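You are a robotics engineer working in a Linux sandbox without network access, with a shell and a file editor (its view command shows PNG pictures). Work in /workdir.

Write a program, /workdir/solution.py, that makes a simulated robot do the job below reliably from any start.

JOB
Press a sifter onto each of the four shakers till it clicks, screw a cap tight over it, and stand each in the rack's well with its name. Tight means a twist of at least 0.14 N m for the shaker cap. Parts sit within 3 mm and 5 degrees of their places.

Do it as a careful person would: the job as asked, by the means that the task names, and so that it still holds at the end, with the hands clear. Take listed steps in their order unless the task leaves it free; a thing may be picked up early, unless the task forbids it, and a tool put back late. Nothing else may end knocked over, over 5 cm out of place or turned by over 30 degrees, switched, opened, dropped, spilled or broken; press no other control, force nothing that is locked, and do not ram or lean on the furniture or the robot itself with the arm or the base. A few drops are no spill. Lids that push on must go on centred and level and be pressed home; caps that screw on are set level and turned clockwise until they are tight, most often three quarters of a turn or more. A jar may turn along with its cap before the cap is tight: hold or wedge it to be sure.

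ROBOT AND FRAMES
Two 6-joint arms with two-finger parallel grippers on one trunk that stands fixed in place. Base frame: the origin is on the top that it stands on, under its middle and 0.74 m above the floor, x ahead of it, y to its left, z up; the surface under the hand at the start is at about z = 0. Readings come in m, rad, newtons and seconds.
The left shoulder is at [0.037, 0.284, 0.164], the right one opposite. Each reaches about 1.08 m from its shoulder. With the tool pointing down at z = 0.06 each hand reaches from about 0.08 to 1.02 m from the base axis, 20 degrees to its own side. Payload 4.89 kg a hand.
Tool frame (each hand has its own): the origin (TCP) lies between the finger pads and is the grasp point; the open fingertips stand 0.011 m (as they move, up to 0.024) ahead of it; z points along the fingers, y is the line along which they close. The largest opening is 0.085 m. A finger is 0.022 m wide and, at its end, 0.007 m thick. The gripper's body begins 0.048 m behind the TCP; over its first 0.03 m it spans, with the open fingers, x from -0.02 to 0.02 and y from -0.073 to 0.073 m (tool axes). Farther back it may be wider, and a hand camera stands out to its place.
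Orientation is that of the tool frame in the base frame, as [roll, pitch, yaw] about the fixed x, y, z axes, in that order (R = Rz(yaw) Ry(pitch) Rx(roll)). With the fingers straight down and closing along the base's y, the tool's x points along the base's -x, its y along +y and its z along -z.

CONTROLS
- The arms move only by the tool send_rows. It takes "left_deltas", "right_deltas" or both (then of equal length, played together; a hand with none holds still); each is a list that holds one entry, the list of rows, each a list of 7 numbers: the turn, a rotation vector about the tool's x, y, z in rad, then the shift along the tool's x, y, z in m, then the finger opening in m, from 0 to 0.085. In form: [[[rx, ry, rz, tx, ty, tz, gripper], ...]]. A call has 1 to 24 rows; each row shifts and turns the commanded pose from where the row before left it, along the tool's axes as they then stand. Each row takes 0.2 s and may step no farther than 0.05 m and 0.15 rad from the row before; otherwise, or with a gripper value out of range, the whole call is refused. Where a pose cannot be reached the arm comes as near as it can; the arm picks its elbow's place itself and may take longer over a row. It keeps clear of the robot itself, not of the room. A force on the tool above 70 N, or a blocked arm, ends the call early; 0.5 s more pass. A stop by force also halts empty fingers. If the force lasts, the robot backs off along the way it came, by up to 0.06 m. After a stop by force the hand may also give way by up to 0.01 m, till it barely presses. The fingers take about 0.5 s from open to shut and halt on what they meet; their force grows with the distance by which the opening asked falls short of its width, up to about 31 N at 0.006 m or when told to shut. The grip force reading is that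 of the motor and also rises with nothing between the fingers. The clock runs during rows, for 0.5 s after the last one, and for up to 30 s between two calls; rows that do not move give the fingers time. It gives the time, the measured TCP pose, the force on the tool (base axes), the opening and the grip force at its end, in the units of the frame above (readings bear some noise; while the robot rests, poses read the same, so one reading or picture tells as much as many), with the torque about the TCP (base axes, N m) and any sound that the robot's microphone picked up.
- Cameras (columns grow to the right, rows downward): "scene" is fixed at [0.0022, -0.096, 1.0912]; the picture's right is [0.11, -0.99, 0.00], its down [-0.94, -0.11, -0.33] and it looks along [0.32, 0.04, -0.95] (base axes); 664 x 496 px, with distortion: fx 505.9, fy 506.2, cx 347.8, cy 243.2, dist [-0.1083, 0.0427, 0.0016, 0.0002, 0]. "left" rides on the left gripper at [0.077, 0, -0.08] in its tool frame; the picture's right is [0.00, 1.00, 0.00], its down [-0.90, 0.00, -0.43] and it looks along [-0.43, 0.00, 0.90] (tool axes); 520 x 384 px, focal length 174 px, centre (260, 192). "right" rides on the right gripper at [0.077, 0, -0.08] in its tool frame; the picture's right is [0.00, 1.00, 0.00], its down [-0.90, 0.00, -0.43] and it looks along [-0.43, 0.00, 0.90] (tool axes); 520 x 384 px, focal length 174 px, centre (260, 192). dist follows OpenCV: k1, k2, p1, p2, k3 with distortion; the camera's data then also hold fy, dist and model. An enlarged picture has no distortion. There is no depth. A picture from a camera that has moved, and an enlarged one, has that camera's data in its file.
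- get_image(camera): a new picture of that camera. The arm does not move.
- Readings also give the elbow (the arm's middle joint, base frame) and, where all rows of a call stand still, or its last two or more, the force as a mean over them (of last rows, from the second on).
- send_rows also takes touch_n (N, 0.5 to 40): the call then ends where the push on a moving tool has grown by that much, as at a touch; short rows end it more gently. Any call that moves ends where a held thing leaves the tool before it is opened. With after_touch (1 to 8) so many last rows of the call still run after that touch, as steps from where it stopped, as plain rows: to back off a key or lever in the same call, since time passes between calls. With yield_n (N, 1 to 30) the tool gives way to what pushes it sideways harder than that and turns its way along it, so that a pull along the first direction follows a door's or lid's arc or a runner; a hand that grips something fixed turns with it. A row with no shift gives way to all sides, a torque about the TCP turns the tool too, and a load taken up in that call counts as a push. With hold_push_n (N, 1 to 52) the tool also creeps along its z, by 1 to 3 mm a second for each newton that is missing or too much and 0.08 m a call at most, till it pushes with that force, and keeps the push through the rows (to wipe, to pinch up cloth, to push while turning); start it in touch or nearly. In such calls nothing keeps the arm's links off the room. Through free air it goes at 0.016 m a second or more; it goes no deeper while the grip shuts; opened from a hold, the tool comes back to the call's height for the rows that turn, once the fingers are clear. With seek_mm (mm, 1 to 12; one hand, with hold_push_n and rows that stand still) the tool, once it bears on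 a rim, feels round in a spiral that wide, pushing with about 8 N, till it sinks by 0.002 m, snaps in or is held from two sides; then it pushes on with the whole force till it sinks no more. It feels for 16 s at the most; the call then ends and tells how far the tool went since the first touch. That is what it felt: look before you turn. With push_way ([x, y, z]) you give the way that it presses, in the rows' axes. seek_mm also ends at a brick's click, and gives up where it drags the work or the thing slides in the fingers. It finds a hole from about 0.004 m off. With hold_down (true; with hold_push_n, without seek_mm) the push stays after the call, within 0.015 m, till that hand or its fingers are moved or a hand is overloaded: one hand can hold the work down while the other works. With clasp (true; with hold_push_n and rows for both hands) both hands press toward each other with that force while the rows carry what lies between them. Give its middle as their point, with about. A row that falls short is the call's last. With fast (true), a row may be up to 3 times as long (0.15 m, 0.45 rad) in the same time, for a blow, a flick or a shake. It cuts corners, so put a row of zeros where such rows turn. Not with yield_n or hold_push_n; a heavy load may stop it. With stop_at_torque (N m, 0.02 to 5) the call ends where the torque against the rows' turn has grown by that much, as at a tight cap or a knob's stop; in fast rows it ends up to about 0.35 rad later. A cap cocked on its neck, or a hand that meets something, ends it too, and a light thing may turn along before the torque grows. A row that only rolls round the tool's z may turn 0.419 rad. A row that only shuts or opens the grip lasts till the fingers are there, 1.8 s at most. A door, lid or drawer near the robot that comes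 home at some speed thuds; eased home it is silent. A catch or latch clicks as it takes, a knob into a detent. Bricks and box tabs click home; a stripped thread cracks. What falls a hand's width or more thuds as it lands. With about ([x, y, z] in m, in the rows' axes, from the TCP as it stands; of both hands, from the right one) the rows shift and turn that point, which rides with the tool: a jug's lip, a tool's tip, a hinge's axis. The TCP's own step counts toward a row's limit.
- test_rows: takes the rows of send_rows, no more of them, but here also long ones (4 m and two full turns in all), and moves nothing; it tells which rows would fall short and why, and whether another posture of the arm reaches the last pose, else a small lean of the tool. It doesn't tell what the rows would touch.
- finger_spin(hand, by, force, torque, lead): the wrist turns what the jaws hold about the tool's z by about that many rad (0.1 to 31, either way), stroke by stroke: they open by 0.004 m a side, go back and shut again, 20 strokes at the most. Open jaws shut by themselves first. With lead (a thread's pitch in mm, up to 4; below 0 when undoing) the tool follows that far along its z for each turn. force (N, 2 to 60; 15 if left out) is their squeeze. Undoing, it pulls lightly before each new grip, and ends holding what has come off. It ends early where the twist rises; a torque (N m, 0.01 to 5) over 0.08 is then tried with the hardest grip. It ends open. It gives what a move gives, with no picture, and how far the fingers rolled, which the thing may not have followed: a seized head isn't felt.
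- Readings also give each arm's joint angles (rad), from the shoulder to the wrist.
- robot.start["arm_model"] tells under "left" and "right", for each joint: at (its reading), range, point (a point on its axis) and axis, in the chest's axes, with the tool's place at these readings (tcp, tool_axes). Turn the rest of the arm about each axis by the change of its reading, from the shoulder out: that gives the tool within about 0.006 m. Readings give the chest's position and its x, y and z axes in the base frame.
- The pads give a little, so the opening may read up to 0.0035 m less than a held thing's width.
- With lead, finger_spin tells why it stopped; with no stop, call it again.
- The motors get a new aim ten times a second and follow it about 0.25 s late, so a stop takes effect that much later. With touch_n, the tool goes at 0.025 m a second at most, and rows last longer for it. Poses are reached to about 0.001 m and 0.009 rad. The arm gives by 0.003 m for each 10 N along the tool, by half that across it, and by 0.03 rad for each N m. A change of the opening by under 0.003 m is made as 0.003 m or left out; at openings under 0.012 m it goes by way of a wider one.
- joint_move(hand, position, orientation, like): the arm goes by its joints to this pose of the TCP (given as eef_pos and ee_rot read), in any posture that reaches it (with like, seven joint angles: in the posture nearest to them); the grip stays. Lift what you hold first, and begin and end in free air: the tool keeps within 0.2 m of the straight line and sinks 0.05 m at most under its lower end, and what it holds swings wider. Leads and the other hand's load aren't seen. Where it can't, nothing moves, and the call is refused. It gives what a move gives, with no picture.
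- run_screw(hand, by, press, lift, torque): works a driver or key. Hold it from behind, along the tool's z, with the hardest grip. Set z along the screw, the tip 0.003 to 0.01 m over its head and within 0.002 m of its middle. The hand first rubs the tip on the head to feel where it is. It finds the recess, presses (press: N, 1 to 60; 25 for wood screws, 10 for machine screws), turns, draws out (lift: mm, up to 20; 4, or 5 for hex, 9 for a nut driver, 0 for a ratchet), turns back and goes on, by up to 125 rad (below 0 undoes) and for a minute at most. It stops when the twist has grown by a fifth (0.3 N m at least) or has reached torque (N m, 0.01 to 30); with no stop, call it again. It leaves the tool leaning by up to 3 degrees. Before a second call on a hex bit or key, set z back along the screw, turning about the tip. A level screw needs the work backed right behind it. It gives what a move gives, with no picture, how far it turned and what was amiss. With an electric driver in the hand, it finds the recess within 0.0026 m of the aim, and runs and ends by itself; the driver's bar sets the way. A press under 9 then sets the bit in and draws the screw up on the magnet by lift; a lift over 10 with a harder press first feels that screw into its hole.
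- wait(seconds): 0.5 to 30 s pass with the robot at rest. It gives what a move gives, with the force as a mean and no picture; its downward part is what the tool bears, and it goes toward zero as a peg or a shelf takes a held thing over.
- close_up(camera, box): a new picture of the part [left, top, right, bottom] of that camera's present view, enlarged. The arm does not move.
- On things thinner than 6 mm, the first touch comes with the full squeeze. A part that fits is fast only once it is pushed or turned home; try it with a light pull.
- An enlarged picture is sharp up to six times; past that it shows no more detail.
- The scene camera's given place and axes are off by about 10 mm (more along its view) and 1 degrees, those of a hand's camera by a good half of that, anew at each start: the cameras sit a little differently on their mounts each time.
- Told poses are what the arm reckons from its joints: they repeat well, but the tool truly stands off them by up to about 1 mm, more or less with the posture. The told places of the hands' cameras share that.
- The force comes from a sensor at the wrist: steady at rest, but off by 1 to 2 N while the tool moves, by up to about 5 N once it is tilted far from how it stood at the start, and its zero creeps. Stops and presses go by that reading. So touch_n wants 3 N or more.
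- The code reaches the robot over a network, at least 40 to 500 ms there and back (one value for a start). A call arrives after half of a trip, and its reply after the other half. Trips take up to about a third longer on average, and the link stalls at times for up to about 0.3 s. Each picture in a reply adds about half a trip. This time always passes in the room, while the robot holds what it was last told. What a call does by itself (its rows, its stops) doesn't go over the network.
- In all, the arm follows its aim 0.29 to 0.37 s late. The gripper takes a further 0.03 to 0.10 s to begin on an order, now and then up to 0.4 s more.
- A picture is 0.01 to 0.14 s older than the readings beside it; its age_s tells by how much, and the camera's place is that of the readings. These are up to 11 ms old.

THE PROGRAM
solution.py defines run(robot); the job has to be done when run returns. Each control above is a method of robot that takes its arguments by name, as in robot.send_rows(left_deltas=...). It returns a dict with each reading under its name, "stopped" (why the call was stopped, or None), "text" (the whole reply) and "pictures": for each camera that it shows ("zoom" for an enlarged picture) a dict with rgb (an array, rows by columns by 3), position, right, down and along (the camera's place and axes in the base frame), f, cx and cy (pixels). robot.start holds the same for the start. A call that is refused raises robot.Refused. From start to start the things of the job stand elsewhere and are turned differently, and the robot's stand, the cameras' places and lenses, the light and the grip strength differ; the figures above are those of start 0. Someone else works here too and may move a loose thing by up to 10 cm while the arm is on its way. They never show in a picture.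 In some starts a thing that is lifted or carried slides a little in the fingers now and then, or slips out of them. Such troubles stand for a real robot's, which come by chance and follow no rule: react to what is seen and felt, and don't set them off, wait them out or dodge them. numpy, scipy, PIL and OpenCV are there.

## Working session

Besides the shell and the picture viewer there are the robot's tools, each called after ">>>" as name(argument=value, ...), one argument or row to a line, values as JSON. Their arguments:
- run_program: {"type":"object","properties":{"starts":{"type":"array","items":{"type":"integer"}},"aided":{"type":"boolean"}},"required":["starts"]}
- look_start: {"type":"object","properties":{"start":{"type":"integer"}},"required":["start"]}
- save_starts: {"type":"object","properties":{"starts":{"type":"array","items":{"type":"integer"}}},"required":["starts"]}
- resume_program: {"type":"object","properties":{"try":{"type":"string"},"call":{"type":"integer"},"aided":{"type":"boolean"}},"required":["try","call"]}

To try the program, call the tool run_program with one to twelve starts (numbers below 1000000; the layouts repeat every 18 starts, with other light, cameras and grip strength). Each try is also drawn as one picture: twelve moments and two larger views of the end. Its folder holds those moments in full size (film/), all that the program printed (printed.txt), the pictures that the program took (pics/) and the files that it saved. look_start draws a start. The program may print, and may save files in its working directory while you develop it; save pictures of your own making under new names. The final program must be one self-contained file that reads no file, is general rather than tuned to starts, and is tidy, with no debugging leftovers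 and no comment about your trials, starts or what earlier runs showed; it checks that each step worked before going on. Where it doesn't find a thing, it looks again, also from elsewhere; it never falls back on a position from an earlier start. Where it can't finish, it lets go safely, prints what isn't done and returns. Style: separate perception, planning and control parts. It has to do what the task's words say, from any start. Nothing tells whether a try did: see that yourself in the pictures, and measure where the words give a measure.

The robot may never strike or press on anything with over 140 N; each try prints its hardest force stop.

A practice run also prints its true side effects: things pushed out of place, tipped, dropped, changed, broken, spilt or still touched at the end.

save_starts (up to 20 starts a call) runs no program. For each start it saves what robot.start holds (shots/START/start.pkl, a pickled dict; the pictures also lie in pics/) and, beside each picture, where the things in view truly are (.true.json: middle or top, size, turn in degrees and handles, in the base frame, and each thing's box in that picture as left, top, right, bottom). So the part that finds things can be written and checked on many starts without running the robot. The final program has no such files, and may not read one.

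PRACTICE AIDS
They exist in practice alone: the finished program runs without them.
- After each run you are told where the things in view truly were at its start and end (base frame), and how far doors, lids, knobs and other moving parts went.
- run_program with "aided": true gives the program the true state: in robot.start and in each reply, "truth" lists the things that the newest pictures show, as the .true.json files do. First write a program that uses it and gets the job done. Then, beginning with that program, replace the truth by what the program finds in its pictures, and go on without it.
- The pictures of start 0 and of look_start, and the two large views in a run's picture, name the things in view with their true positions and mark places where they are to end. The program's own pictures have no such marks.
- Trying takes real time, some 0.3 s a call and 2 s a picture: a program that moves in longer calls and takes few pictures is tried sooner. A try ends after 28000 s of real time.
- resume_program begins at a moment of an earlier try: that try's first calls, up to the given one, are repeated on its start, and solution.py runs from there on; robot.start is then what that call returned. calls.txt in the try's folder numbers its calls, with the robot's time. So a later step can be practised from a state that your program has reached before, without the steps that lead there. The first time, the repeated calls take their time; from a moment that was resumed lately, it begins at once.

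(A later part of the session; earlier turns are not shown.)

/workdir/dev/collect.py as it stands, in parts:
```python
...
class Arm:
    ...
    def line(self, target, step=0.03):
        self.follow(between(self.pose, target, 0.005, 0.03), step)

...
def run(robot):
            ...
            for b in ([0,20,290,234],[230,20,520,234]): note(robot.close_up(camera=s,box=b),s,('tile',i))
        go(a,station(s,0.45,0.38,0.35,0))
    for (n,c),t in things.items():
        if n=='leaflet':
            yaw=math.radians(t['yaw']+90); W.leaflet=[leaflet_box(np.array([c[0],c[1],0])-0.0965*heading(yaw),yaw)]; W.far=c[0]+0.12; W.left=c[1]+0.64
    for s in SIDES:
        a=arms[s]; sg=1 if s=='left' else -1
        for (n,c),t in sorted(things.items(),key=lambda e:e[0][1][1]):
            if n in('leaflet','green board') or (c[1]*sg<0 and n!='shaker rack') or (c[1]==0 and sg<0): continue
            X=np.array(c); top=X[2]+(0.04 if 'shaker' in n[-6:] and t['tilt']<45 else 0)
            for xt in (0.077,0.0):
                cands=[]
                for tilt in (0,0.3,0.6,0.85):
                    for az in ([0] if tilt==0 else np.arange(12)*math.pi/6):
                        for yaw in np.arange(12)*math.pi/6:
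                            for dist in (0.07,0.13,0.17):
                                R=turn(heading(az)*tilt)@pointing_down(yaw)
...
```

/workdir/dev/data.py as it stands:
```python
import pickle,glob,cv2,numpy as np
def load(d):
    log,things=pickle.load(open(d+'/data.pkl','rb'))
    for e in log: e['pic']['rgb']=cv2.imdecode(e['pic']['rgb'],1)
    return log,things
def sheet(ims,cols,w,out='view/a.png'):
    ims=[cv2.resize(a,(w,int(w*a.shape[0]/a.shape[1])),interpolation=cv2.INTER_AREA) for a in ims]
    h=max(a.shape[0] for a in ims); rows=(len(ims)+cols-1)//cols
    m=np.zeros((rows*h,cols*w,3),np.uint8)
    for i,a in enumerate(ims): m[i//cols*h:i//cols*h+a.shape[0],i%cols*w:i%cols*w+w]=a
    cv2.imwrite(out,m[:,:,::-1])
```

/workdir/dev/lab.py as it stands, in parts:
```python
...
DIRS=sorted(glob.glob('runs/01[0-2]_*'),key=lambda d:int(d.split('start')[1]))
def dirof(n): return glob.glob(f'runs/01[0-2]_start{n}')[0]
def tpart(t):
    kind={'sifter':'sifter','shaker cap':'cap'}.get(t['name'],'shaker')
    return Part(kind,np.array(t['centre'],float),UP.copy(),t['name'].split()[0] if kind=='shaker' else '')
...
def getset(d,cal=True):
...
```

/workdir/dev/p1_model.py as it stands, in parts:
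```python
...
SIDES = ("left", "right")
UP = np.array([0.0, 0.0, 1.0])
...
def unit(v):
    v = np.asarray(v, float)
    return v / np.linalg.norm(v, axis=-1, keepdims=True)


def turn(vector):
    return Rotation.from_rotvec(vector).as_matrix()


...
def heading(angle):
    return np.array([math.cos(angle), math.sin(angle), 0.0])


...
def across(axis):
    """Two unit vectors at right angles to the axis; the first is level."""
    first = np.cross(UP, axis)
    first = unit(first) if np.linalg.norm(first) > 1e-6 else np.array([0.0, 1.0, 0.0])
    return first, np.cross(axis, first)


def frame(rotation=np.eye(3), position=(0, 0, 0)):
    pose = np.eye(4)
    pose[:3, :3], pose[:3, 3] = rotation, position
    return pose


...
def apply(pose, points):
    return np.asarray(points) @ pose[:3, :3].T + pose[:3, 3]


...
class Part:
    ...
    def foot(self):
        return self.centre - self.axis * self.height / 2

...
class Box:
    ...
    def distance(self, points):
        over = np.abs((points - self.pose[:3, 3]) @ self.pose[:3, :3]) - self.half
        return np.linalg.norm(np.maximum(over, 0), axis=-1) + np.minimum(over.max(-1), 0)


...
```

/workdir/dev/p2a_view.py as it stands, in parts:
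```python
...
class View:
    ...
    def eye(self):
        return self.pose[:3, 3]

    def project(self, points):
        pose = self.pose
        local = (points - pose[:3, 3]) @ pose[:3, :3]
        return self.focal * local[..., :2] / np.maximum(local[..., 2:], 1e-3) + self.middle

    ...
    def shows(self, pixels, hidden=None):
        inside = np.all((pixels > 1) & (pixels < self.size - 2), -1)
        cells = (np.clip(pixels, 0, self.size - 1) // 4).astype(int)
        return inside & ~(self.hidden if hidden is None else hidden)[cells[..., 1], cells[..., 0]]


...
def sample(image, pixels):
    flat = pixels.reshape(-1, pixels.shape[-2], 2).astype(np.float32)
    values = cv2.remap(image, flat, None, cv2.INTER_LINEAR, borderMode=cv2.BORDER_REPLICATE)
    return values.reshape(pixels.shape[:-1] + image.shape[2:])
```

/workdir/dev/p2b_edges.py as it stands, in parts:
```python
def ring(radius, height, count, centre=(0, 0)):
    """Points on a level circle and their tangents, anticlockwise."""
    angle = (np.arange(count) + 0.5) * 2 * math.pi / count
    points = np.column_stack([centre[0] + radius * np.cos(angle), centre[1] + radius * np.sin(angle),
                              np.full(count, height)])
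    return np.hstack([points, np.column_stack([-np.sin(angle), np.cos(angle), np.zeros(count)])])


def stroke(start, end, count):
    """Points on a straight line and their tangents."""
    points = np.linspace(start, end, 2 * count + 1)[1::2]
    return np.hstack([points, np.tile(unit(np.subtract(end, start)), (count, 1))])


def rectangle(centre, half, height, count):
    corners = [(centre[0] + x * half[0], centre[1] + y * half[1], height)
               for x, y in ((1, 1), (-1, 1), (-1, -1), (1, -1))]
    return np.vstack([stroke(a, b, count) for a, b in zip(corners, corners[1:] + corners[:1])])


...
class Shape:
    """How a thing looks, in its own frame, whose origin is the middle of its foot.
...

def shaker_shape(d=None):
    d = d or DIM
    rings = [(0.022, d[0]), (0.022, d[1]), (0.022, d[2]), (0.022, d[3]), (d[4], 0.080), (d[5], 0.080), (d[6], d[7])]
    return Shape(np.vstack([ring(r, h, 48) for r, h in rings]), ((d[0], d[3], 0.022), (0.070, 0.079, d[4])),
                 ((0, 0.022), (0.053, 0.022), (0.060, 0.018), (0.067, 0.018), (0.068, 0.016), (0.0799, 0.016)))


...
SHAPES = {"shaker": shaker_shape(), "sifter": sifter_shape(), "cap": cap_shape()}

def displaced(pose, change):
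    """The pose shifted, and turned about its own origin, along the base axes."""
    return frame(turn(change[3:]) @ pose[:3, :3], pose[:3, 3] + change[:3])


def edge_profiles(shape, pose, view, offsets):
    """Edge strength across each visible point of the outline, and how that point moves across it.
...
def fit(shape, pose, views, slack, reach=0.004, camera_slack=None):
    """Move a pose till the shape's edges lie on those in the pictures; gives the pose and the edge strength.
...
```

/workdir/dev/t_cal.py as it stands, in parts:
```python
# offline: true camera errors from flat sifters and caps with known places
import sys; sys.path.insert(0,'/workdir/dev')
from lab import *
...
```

```bash
cd /workdir
cat > dev/t_dim.py <<'E'
import sys; sys.path.insert(0,'/workdir/dev')
from lab import *
def axes(axis):
    a,b=across(axis); return np.column_stack([a,b,axis])
S={'lying':[], 'up':[], 'sifter':[], 'cap':[]}; AX={}
for d in DIRS:
    log,things,cams=getset(d)
    for t in things:
        vs=[e['view'] for e in log if e['tag'][0]=='part' and e['tag'][2]==tuple(t['centre'])]
        if not vs or t['name']=='shaker rack': continue
        p=tpart(t)
        if d.endswith(('t20','t32')) and p.kind=='shaker' and p.name in('salt','cayenne'): continue
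        flat=np.diag([.003,.003,0,0,0,0])[:2]
        if p.kind=='shaker' and t['tilt']>80:
            sl=np.diag([.002,.002,.0005,.01,.01,.1])
            r=max((fit(SHAPES['shaker'],frame(axes(heading(a)),p.centre-.04*heading(a)),vs,sl,0.005) for a in np.arange(36)*math.pi/18),key=lambda r:r[1])
            S['lying'].append((r[0],vs)); AX[d,p.name]=r[0][:3,2]; print(d[5:],p.name,t['yaw'],np.degrees(math.atan2(r[0][1,2],r[0][0,2])).round(),((apply(r[0],[0,0,.04])-p.centre)*1000).round(1),round(r[1],2))
        elif t['tilt']<1:
            if p.kind=='sifter':
                r=max((fit(SHAPES['sifter'],frame(turn(UP*a),p.foot),vs,np.diag([.003,.003,.0005,0,0,.3])[[0,1,2,5]]) for a in (0,.26,.52,.78)),key=lambda r:r[1])
            else: r=fit(SHAPES[p.kind],frame(np.eye(3),np.array([*p.foot[:2],round(p.foot[2],2)])),vs,flat,0.002)
            S['up' if p.kind=='shaker' else p.kind].append((r[0],vs))
pickle.dump(AX,open('dev/axes.pkl','wb'))
def scan(key,make,vals,solid):
    out=[]
    for x in vals:
        sh=Shape(make(x),(),solid); acc=[]
        for pose,vs in S[key][:30]:
            for v in vs:
                s,_=edge_profiles(sh,pose,v,np.array([0,1e-4]))
                if len(s): acc.append(s[:,0].mean())
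        out.append(np.mean(acc))
    out=np.array(out); pk=[i for i in range(1,len(out)-1) if out[i]>=out[i-1] and out[i]>out[i+1] and out[i]>1.3*np.percentile(out,15)]
    print(key,[(round(vals[i]*1000,2),round(out[i],2)) for i in pk],'base %.2f'%np.percentile(out,15))
so=SHAPES['shaker'].solid
scan('lying',lambda h:ring(.022,h,48),np.arange(0,.056,.00025),((-.1,.022),(.2,.022)))
scan('lying',lambda h:ring(.019,h,48),np.arange(.055,.07,.00025),((-.1,.019),(.2,.019)))
scan('lying',lambda h:ring(.0168,h,48),np.arange(.066,.085,.00025),((-.1,.0168),(.2,.0168)))
scan('up',lambda r:ring(r,.08,48),np.arange(.011,.021,.0001),())
scan('up',lambda r:ring(r,.064,48),np.arange(.015,.023,.0001),so)
scan('up',lambda r:ring(r,.054,48),np.arange(.019,.024,.0001),())
scan('up',lambda h:ring(.022,h,48),np.arange(0,.056,.0005),((-.1,.022),(.2,.022)))
scan('cap',lambda r:ring(r,.023,48),np.arange(.02,.024,.0001),())
scan('cap',lambda r:ring(r,0,48),np.arange(.02,.025,.0001),SHAPES['cap'].solid)
scan('sifter',lambda r:ring(r,.010,48),np.arange(.016,.021,.0001),())
scan('sifter',lambda r:ring(r,.010,12),np.arange(.0008,.003,.0001),())
scan('sifter',lambda r:np.vstack([ring(.0017,.010,12,r*heading(k*math.pi/3)) for k in range(6)]),np.arange(.007,.012,.0001),())
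E
time python3 dev/t_dim.py | sed 's/np.float64//g'
```

```text
010_start1 pepper -107.0 164.0 [-0.1  1.3  0.1] 0.33
010_start1 cayenne -19.0 71.0 [ 0.2 -0.3  0.2] 0.35
010_start6 salt -170.0 -80.0 [-0.9  0.2  0.1] 0.37
010_start6 pepper -97.0 -7.0 [-0.3  0.3  0.1] 0.34
010_start6 cayenne 85.0 174.0 [ 0.8 -0.1 -0.1] 0.36
011_start20 pepper 85.0 -5.0 [-0.2  0.4 -0. ] 0.35
011_start23 salt 112.0 -158.0 [-0.5 -1.3 -0.3] 0.35
011_start23 pepper -104.0 167.0 [ 0.1  0.3 -0.3] 0.34
011_start28 garlic -169.0 -79.0 [0.1 0.3 0.1] 0.36
012_start31 salt 177.0 -92.0 [-0.6  0.2 -0. ] 0.34
012_start32 pepper 3.0 93.0 [-0.2  0.4  0. ] 0.34
012_start32 garlic 8.0 -81.0 [ 0.   0.6 -0.2] 0.33
lying [((0.25), np.float32(0.17)), ((2.25), np.float32(0.19)), ((3.5), np.float32(0.25)), ((5.25), np.float32(0.18)), ((10.0), np.float32(0.11)), ((13.25), np.float32(0.11)), ((14.0), np.float32(0.11)), ((17.75), np.float32(0.11)), ((19.5), np.float32(0.14)), ((20.75), np.float32(0.41)), ((31.5), np.float32(0.24)), ((32.75), np.float32(0.18)), ((33.25), np.float32(0.18)), ((34.5), np.float32(0.27)), ((39.75), np.float32(0.31)), ((41.0), np.float32(0.24)), ((42.0), np.float32(0.25)), ((43.0), np.float32(0.23)), ((44.5), np.float32(0.25)), ((45.5), np.float32(0.35)), ((50.25), np.float32(0.64)), ((51.75), np.float32(0.63)), ((54.75), np.float32(0.42))] base 0.08
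lying [((55.25), np.float32(0.34)), ((61.75), np.float32(0.41)), ((64.5), np.float32(0.27)), ((65.5), np.float32(0.28)), ((67.5), np.float32(0.27)), ((68.5), np.float32(0.22))] base 0.13
lying [((68.0), np.float32(0.22)), ((68.75), np.float32(0.15)), ((69.5), np.float32(0.14)), ((71.5), np.float32(0.2)), ((72.0), np.float32(0.25)), ((75.25), np.float32(0.15)), ((75.75), np.float32(0.14)), ((77.0), np.float32(0.14)), ((79.75), np.float32(0.41))] base 0.06
up [((14.3), np.float32(0.33)), ((16.3), np.float32(0.28)), ((16.8), np.float32(0.3)), ((18.1), np.float32(0.33))] base 0.12
up [] base nan
up [((20.8), np.float32(0.36)), ((21.8), np.float32(0.41))] base 0.22
up [((1.0), np.float32(0.37)), ((19.5), np.float32(0.4)), ((38.0), np.float32(0.35)), ((49.5), np.float32(0.5)), ((51.5), np.float32(0.46))] base 0.25
cap [((22.0), np.float32(0.54))] base 0.07
cap [] base nan
sifter [((19.0), np.float32(0.61))] base 0.03
sifter [((1.8), np.float32(0.76))] base 0.05
sifter [((9.5), np.float32(0.76))] base 0.11
numpy/_core/fromnumeric.py:3860: RuntimeWarning: Mean of empty slice.
  return _methods._mean(a, axis=axis, dtype=dtype,
numpy/_core/_methods.py:144: RuntimeWarning: invalid value encountered in scalar divide
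  ret = ret.dtype.type(ret / rcount)

real	1m0.066s
user	1m7.691s
sys	0m1.260s
```

```bash
cd /workdir; python3 - <<'E'
s=open('dev/p2b_edges.py').read()
a=s.index('def shaker_shape'); b=s.index('def displaced')
s=s[:a]+'''def rings(*circles):
    return np.vstack([ring(radius, height, 48) for radius, height in circles])


SHAKER_BODY = rings((0.022, 0.0205), (0.022, 0.0502), (0.022, 0.0517), (0.022, 0.0547))
SHAKER_SOLID = ((0, 0.022), (0.055, 0.022), (0.061, 0.0185), (0.068, 0.0185), (0.069, 0.016), (0.0799, 0.016))
HOLES = [np.zeros(3)] + [0.0095 * heading(k * math.pi / 3) for k in range(6)]
SHAPES = {
    "shaker": Shape(np.vstack([SHAKER_BODY, rings((0.0196, 0.064), (0.0166, 0.080), (0.0143, 0.080))]),
                    ((0.021, 0.054, 0.022), (0.071, 0.079, 0.0166)), SHAKER_SOLID),
    "sifter": Shape(np.vstack([rings((0.019, 0), (0.019, 0.010))] + [ring(0.0018, 0.010, 8, hole) for hole in HOLES]),
                    (), ((0, 0.019), (0.0099, 0.019))),
    "cap": Shape(np.vstack([ring(0.022, 0.023, 96), ring(0.0225, 0, 36)]), ((0.002, 0.021, 0.0225),),
                 ((0, 0.022), (0.0229, 0.022))),
}


'''+s[b:]
open('dev/p2b_edges.py','w').write(s)
import sys; sys.path.insert(0,'/workdir/dev')
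from lab import *
acc=[];
for n in (21,29,35,30,33,6):
    log,things,cams=getset(dirof(n))
    t=[t for t in things if t['name']=='shaker rack'][0]
    R=turn(UP*math.radians(t['yaw']+90))
    X,Y=np.meshgrid(np.arange(-.06,.06,.00025),np.arange(-.15,.15,.00025),indexing='ij')
    P=np.stack([X,Y,0*X+.014],-1)@R.T+t['centre']
    for e in log:
        if e['tag'][0]=='part' and e['tag'][1]=='shaker rack' and t['yaw']==-90:
            v=e['view']; u=v.project(P); im=sample(v.rgb,u); im[~v.shows(u)]=np.nan; acc.append(im/np.nanmean(im))
im=np.clip(np.nan_to_num(np.nanmedian(acc,0))*100,0,255).astype(np.uint8).copy()
for k in range(0,1200,40): cv2.line(im,(k,0),(k,12 if k%200 else 30),(0,255,0))
for k in range(0,480,40): cv2.line(im,(0,k),(12 if (k-240)%200 else 30,k),(0,255,0))
sheet([im],1,1200)
E
```

```text
<stdin>:34: RuntimeWarning: All-NaN slice encountered
```

View /workdir/view/a.png

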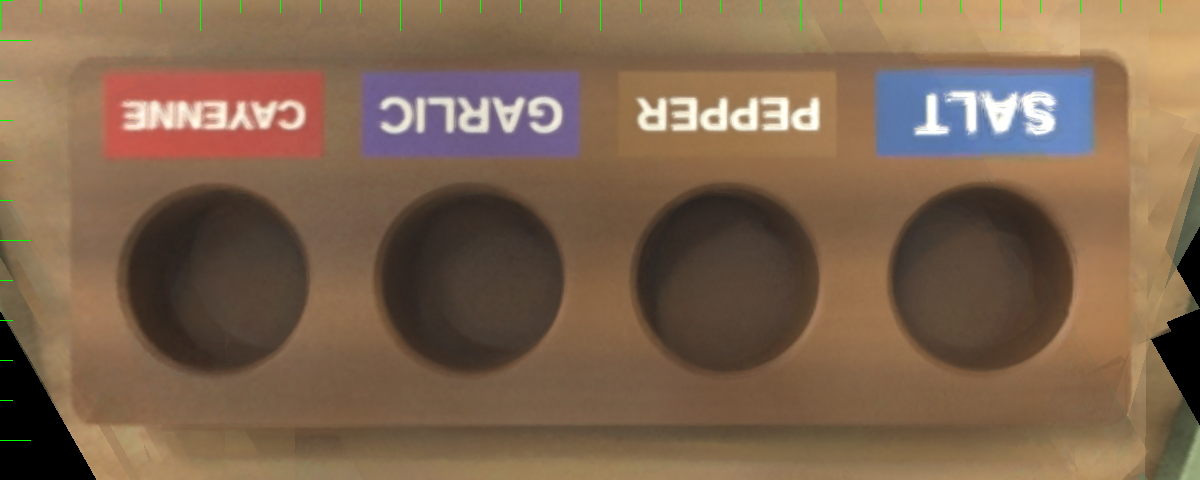

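```bash
cd /workdir; cat > dev/t_col.py <<'E'
import sys; sys.path.insert(0,'/workdir/dev')
from lab import *
import collections
AX=pickle.load(open('dev/axes.pkl','rb'))
def axes(axis):
    a,b=across(axis); return np.column_stack([a,b,axis])
def feat(c):
    l=np.log(np.asarray(c)+6); return np.stack([l.mean(-1),l[...,0]-l[...,1],l[...,2]-l[...,1]],-1)
D=collections.defaultdict(list); W={}
for d in DIRS:
    log,things,cams=getset(d)
    boards=[Box(frame(turn(UP*math.radians(t['yaw'])),t['centre']),np.array(t['size'])/2) for t in things if t['name']=='green board']
    rk=[t for t in things if t['name']=='shaker rack'][0]; RK=frame(turn(UP*math.radians(rk['yaw']+90)),(*rk['centre'][:2],0))
    cs=np.array([t['centre'] for t in things if t['size'][0]<.1])
    G=np.stack(np.meshgrid(np.arange(.1,.45,.01),np.arange(-.48,.5,.01),[0.]),-1).reshape(-1,3)
    G=G[np.linalg.norm(G[:,None,:2]-cs[:,:2],axis=-1).min(1)>.07]
    G=G[Box(RK,np.array([.05,.135,.03])).distance(G)>.03]
    bd=np.min([b.distance(G*[1,1,0]+[0,0,.005]) for b in boards],0); 
    inb=np.any([(np.abs((G-b.pose[:3,3])@b.pose[:3,:3])[:,:2]<b.half[:2]-.015).all(1) for b in boards],0)
    for s in SIDES:
        loc=collections.defaultdict(list)
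        for e in log:
            if e['side']!=s or e['tag'][0]!='tile': continue
            v=e['view']
            def add(k,P,N=None):
                u=v.project(P); ok=v.shows(u)
                if N is not None: ok&=np.sum(unit(v.eye-P)*N,-1)>.4
                if ok.sum()>2: loc[k].append(feat(np.median(sample(v.rgb,u[ok]),0)) if k not in('wood','board') else feat(sample(v.rgb,u[ok])))
            add('wood',G[bd>.02]); add('board',G[inb]+[0,0,.01])
            for t in things:
                if t['size'][0]>.1: continue
                p=tpart(t)
                if t['tilt']>80:
                    if (d,p.name) not in AX: continue
                    p.axis=AX[d,p.name]
                elif t['tilt']>1: continue
                T=frame(axes(p.axis),p.foot)
                def band(k,r,h):
                    q=ring(r,h,24)[:,:3]; add(k,apply(T,q),unit(q*[1,1,0])@T[:3,:3].T)
                def disc(k,r,h): add(k,apply(T,ring(r,h,12)[:,:3]),p.axis)
                if p.kind=='sifter': disc('sifter',.015,.01)
                if p.kind=='cap': disc('cap',.014,.023); band('capside',.0225,.012)
                if p.kind=='shaker':
                    band('fill '+p.name,.0205,.012); band('label '+p.name,.022,.027); band('neck',.0166,.075); band('thread',.019,.065)
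            for k,nm in enumerate(('cayenne','garlic','pepper','salt')):
                y=-.096+.064*k
                add('tag '+nm,apply(RK,rectangle((-.0315,y),(.008,.024),.028,3)[:,:3])); add('well',apply(RK,ring(.012,.028,8,(.01,y))[:,:3])); add('rack',apply(RK,stroke((.04,y-.02,.028),(.04,y+.02,.028),5)[:,:3]))
        w=np.median(np.vstack(loc['wood']),0); W[d,s]=w
        for k in loc: D[k].append(np.vstack(loc[k])-w)
print('wood refs',np.percentile(list(W.values()),[0,10,50,90,100],axis=0).round(2).T)
for k in sorted(D):
    a=np.vstack(D[k]); q=np.percentile(a,[5,50,95],axis=0).round(2)
    print(f'{k:14s}',len(a),'L',q[:,0],'u',q[:,1],'v',q[:,2])
pickle.dump((D,W),open('dev/col.pkl','wb'))
import colorsys
im=np.full((900,900,3),255,np.uint8)
for i,k in enumerate(sorted(D)):
    a=np.vstack(D[k]); a=a[::max(1,len(a)//500)]; c=tuple(int(255*x) for x in colorsys.hsv_to_rgb(i*.381%1,1,.9 if i%2 else .55))
    for _,u,v in a: cv2.circle(im,(int(450+u*450),int(680-v*450)),1,c,-1)
for i,k in enumerate(sorted(D)):
    _,u,v=np.median(np.vstack(D[k]),0); cv2.putText(im,k,(int(450+u*450),int(680-v*450)),0,.4,(0,0,0),1)
sheet([im],1,900)
E
python3 dev/t_col.py
```

```text
wood refs [[ 4.48  4.55  4.77  4.9   5.06]
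 [ 0.1   0.13  0.19  0.21  0.22]
 [-0.37 -0.33 -0.3  -0.24 -0.23]]
board          62136 L [-0.14  0.13  0.47] u [-0.32 -0.3  -0.26] v [0.05 0.09 0.14]
cap            369 L [-0.85 -0.62 -0.29] u [-0.21 -0.18 -0.15] v [0.23 0.27 0.31]
capside        193 L [-1.22 -1.01 -0.6 ] u [-0.28 -0.18 -0.01] v [0.05 0.14 0.22]
fill cayenne   54 L [-0.7  -0.34 -0.11] u [-0.27  0.25  0.4 ] v [0.08 0.12 0.16]
fill garlic    61 L [-0.45 -0.26  0.35] u [-0.17 -0.1  -0.05] v [-0.06  0.    0.08]
fill pepper    58 L [-0.82 -0.49 -0.16] u [-0.18 -0.12 -0.05] v [0.09 0.16 0.2 ]
fill salt      58 L [-0.27 -0.02  0.5 ] u [-0.3  -0.19 -0.15] v [0.11 0.17 0.27]
label cayenne  52 L [-0.9  -0.54 -0.31] u [-0.25  0.72  0.8 ] v [0.07 0.1  0.14]
label garlic   58 L [-0.74 -0.59 -0.05] u [-0.04  0.01  0.05] v [0.55 0.61 0.79]
label pepper   53 L [-0.82 -0.48 -0.18] u [0.08 0.11 0.15] v [-0.2  -0.16 -0.09]
label salt     54 L [-0.8  -0.61  0.26] u [-0.54 -0.42 -0.3 ] v [0.12 0.52 0.67]
neck           189 L [-0.12  0.22  0.57] u [-0.24 -0.19 -0.11] v [0.1  0.21 0.26]
rack           485 L [-0.48 -0.33 -0.15] u [0.02 0.06 0.11] v [-0.04  0.04  0.12]
sifter         311 L [0.34 0.54 0.81] u [-0.21 -0.18 -0.16] v [0.21 0.25 0.29]
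tag cayenne    170 L [-0.43 -0.24 -0.03] u [0.35 0.56 0.64] v [0.12 0.16 0.24]
tag garlic     158 L [-0.27 -0.08  0.15] u [-0.06 -0.02  0.  ] v [0.59 0.66 0.75]
tag pepper     167 L [-0.3  -0.16  0.03] u [0.01 0.07 0.09] v [-0.1  -0.04  0.08]
tag salt       161 L [-0.29 -0.12  0.07] u [-0.46 -0.39 -0.33] v [0.51 0.58 0.65]
thread         193 L [-0.02  0.21  0.54] u [-0.23 -0.18 -0.09] v [0.11 0.22 0.26]
well           606 L [-1.2  -0.74 -0.37] u [-0.06  0.01  0.09] v [0.03 0.14 0.21]
wood           78142 L [-0.34  0.    0.24] u [-0.03  0.    0.03] v [-0.04  0.    0.05]
```

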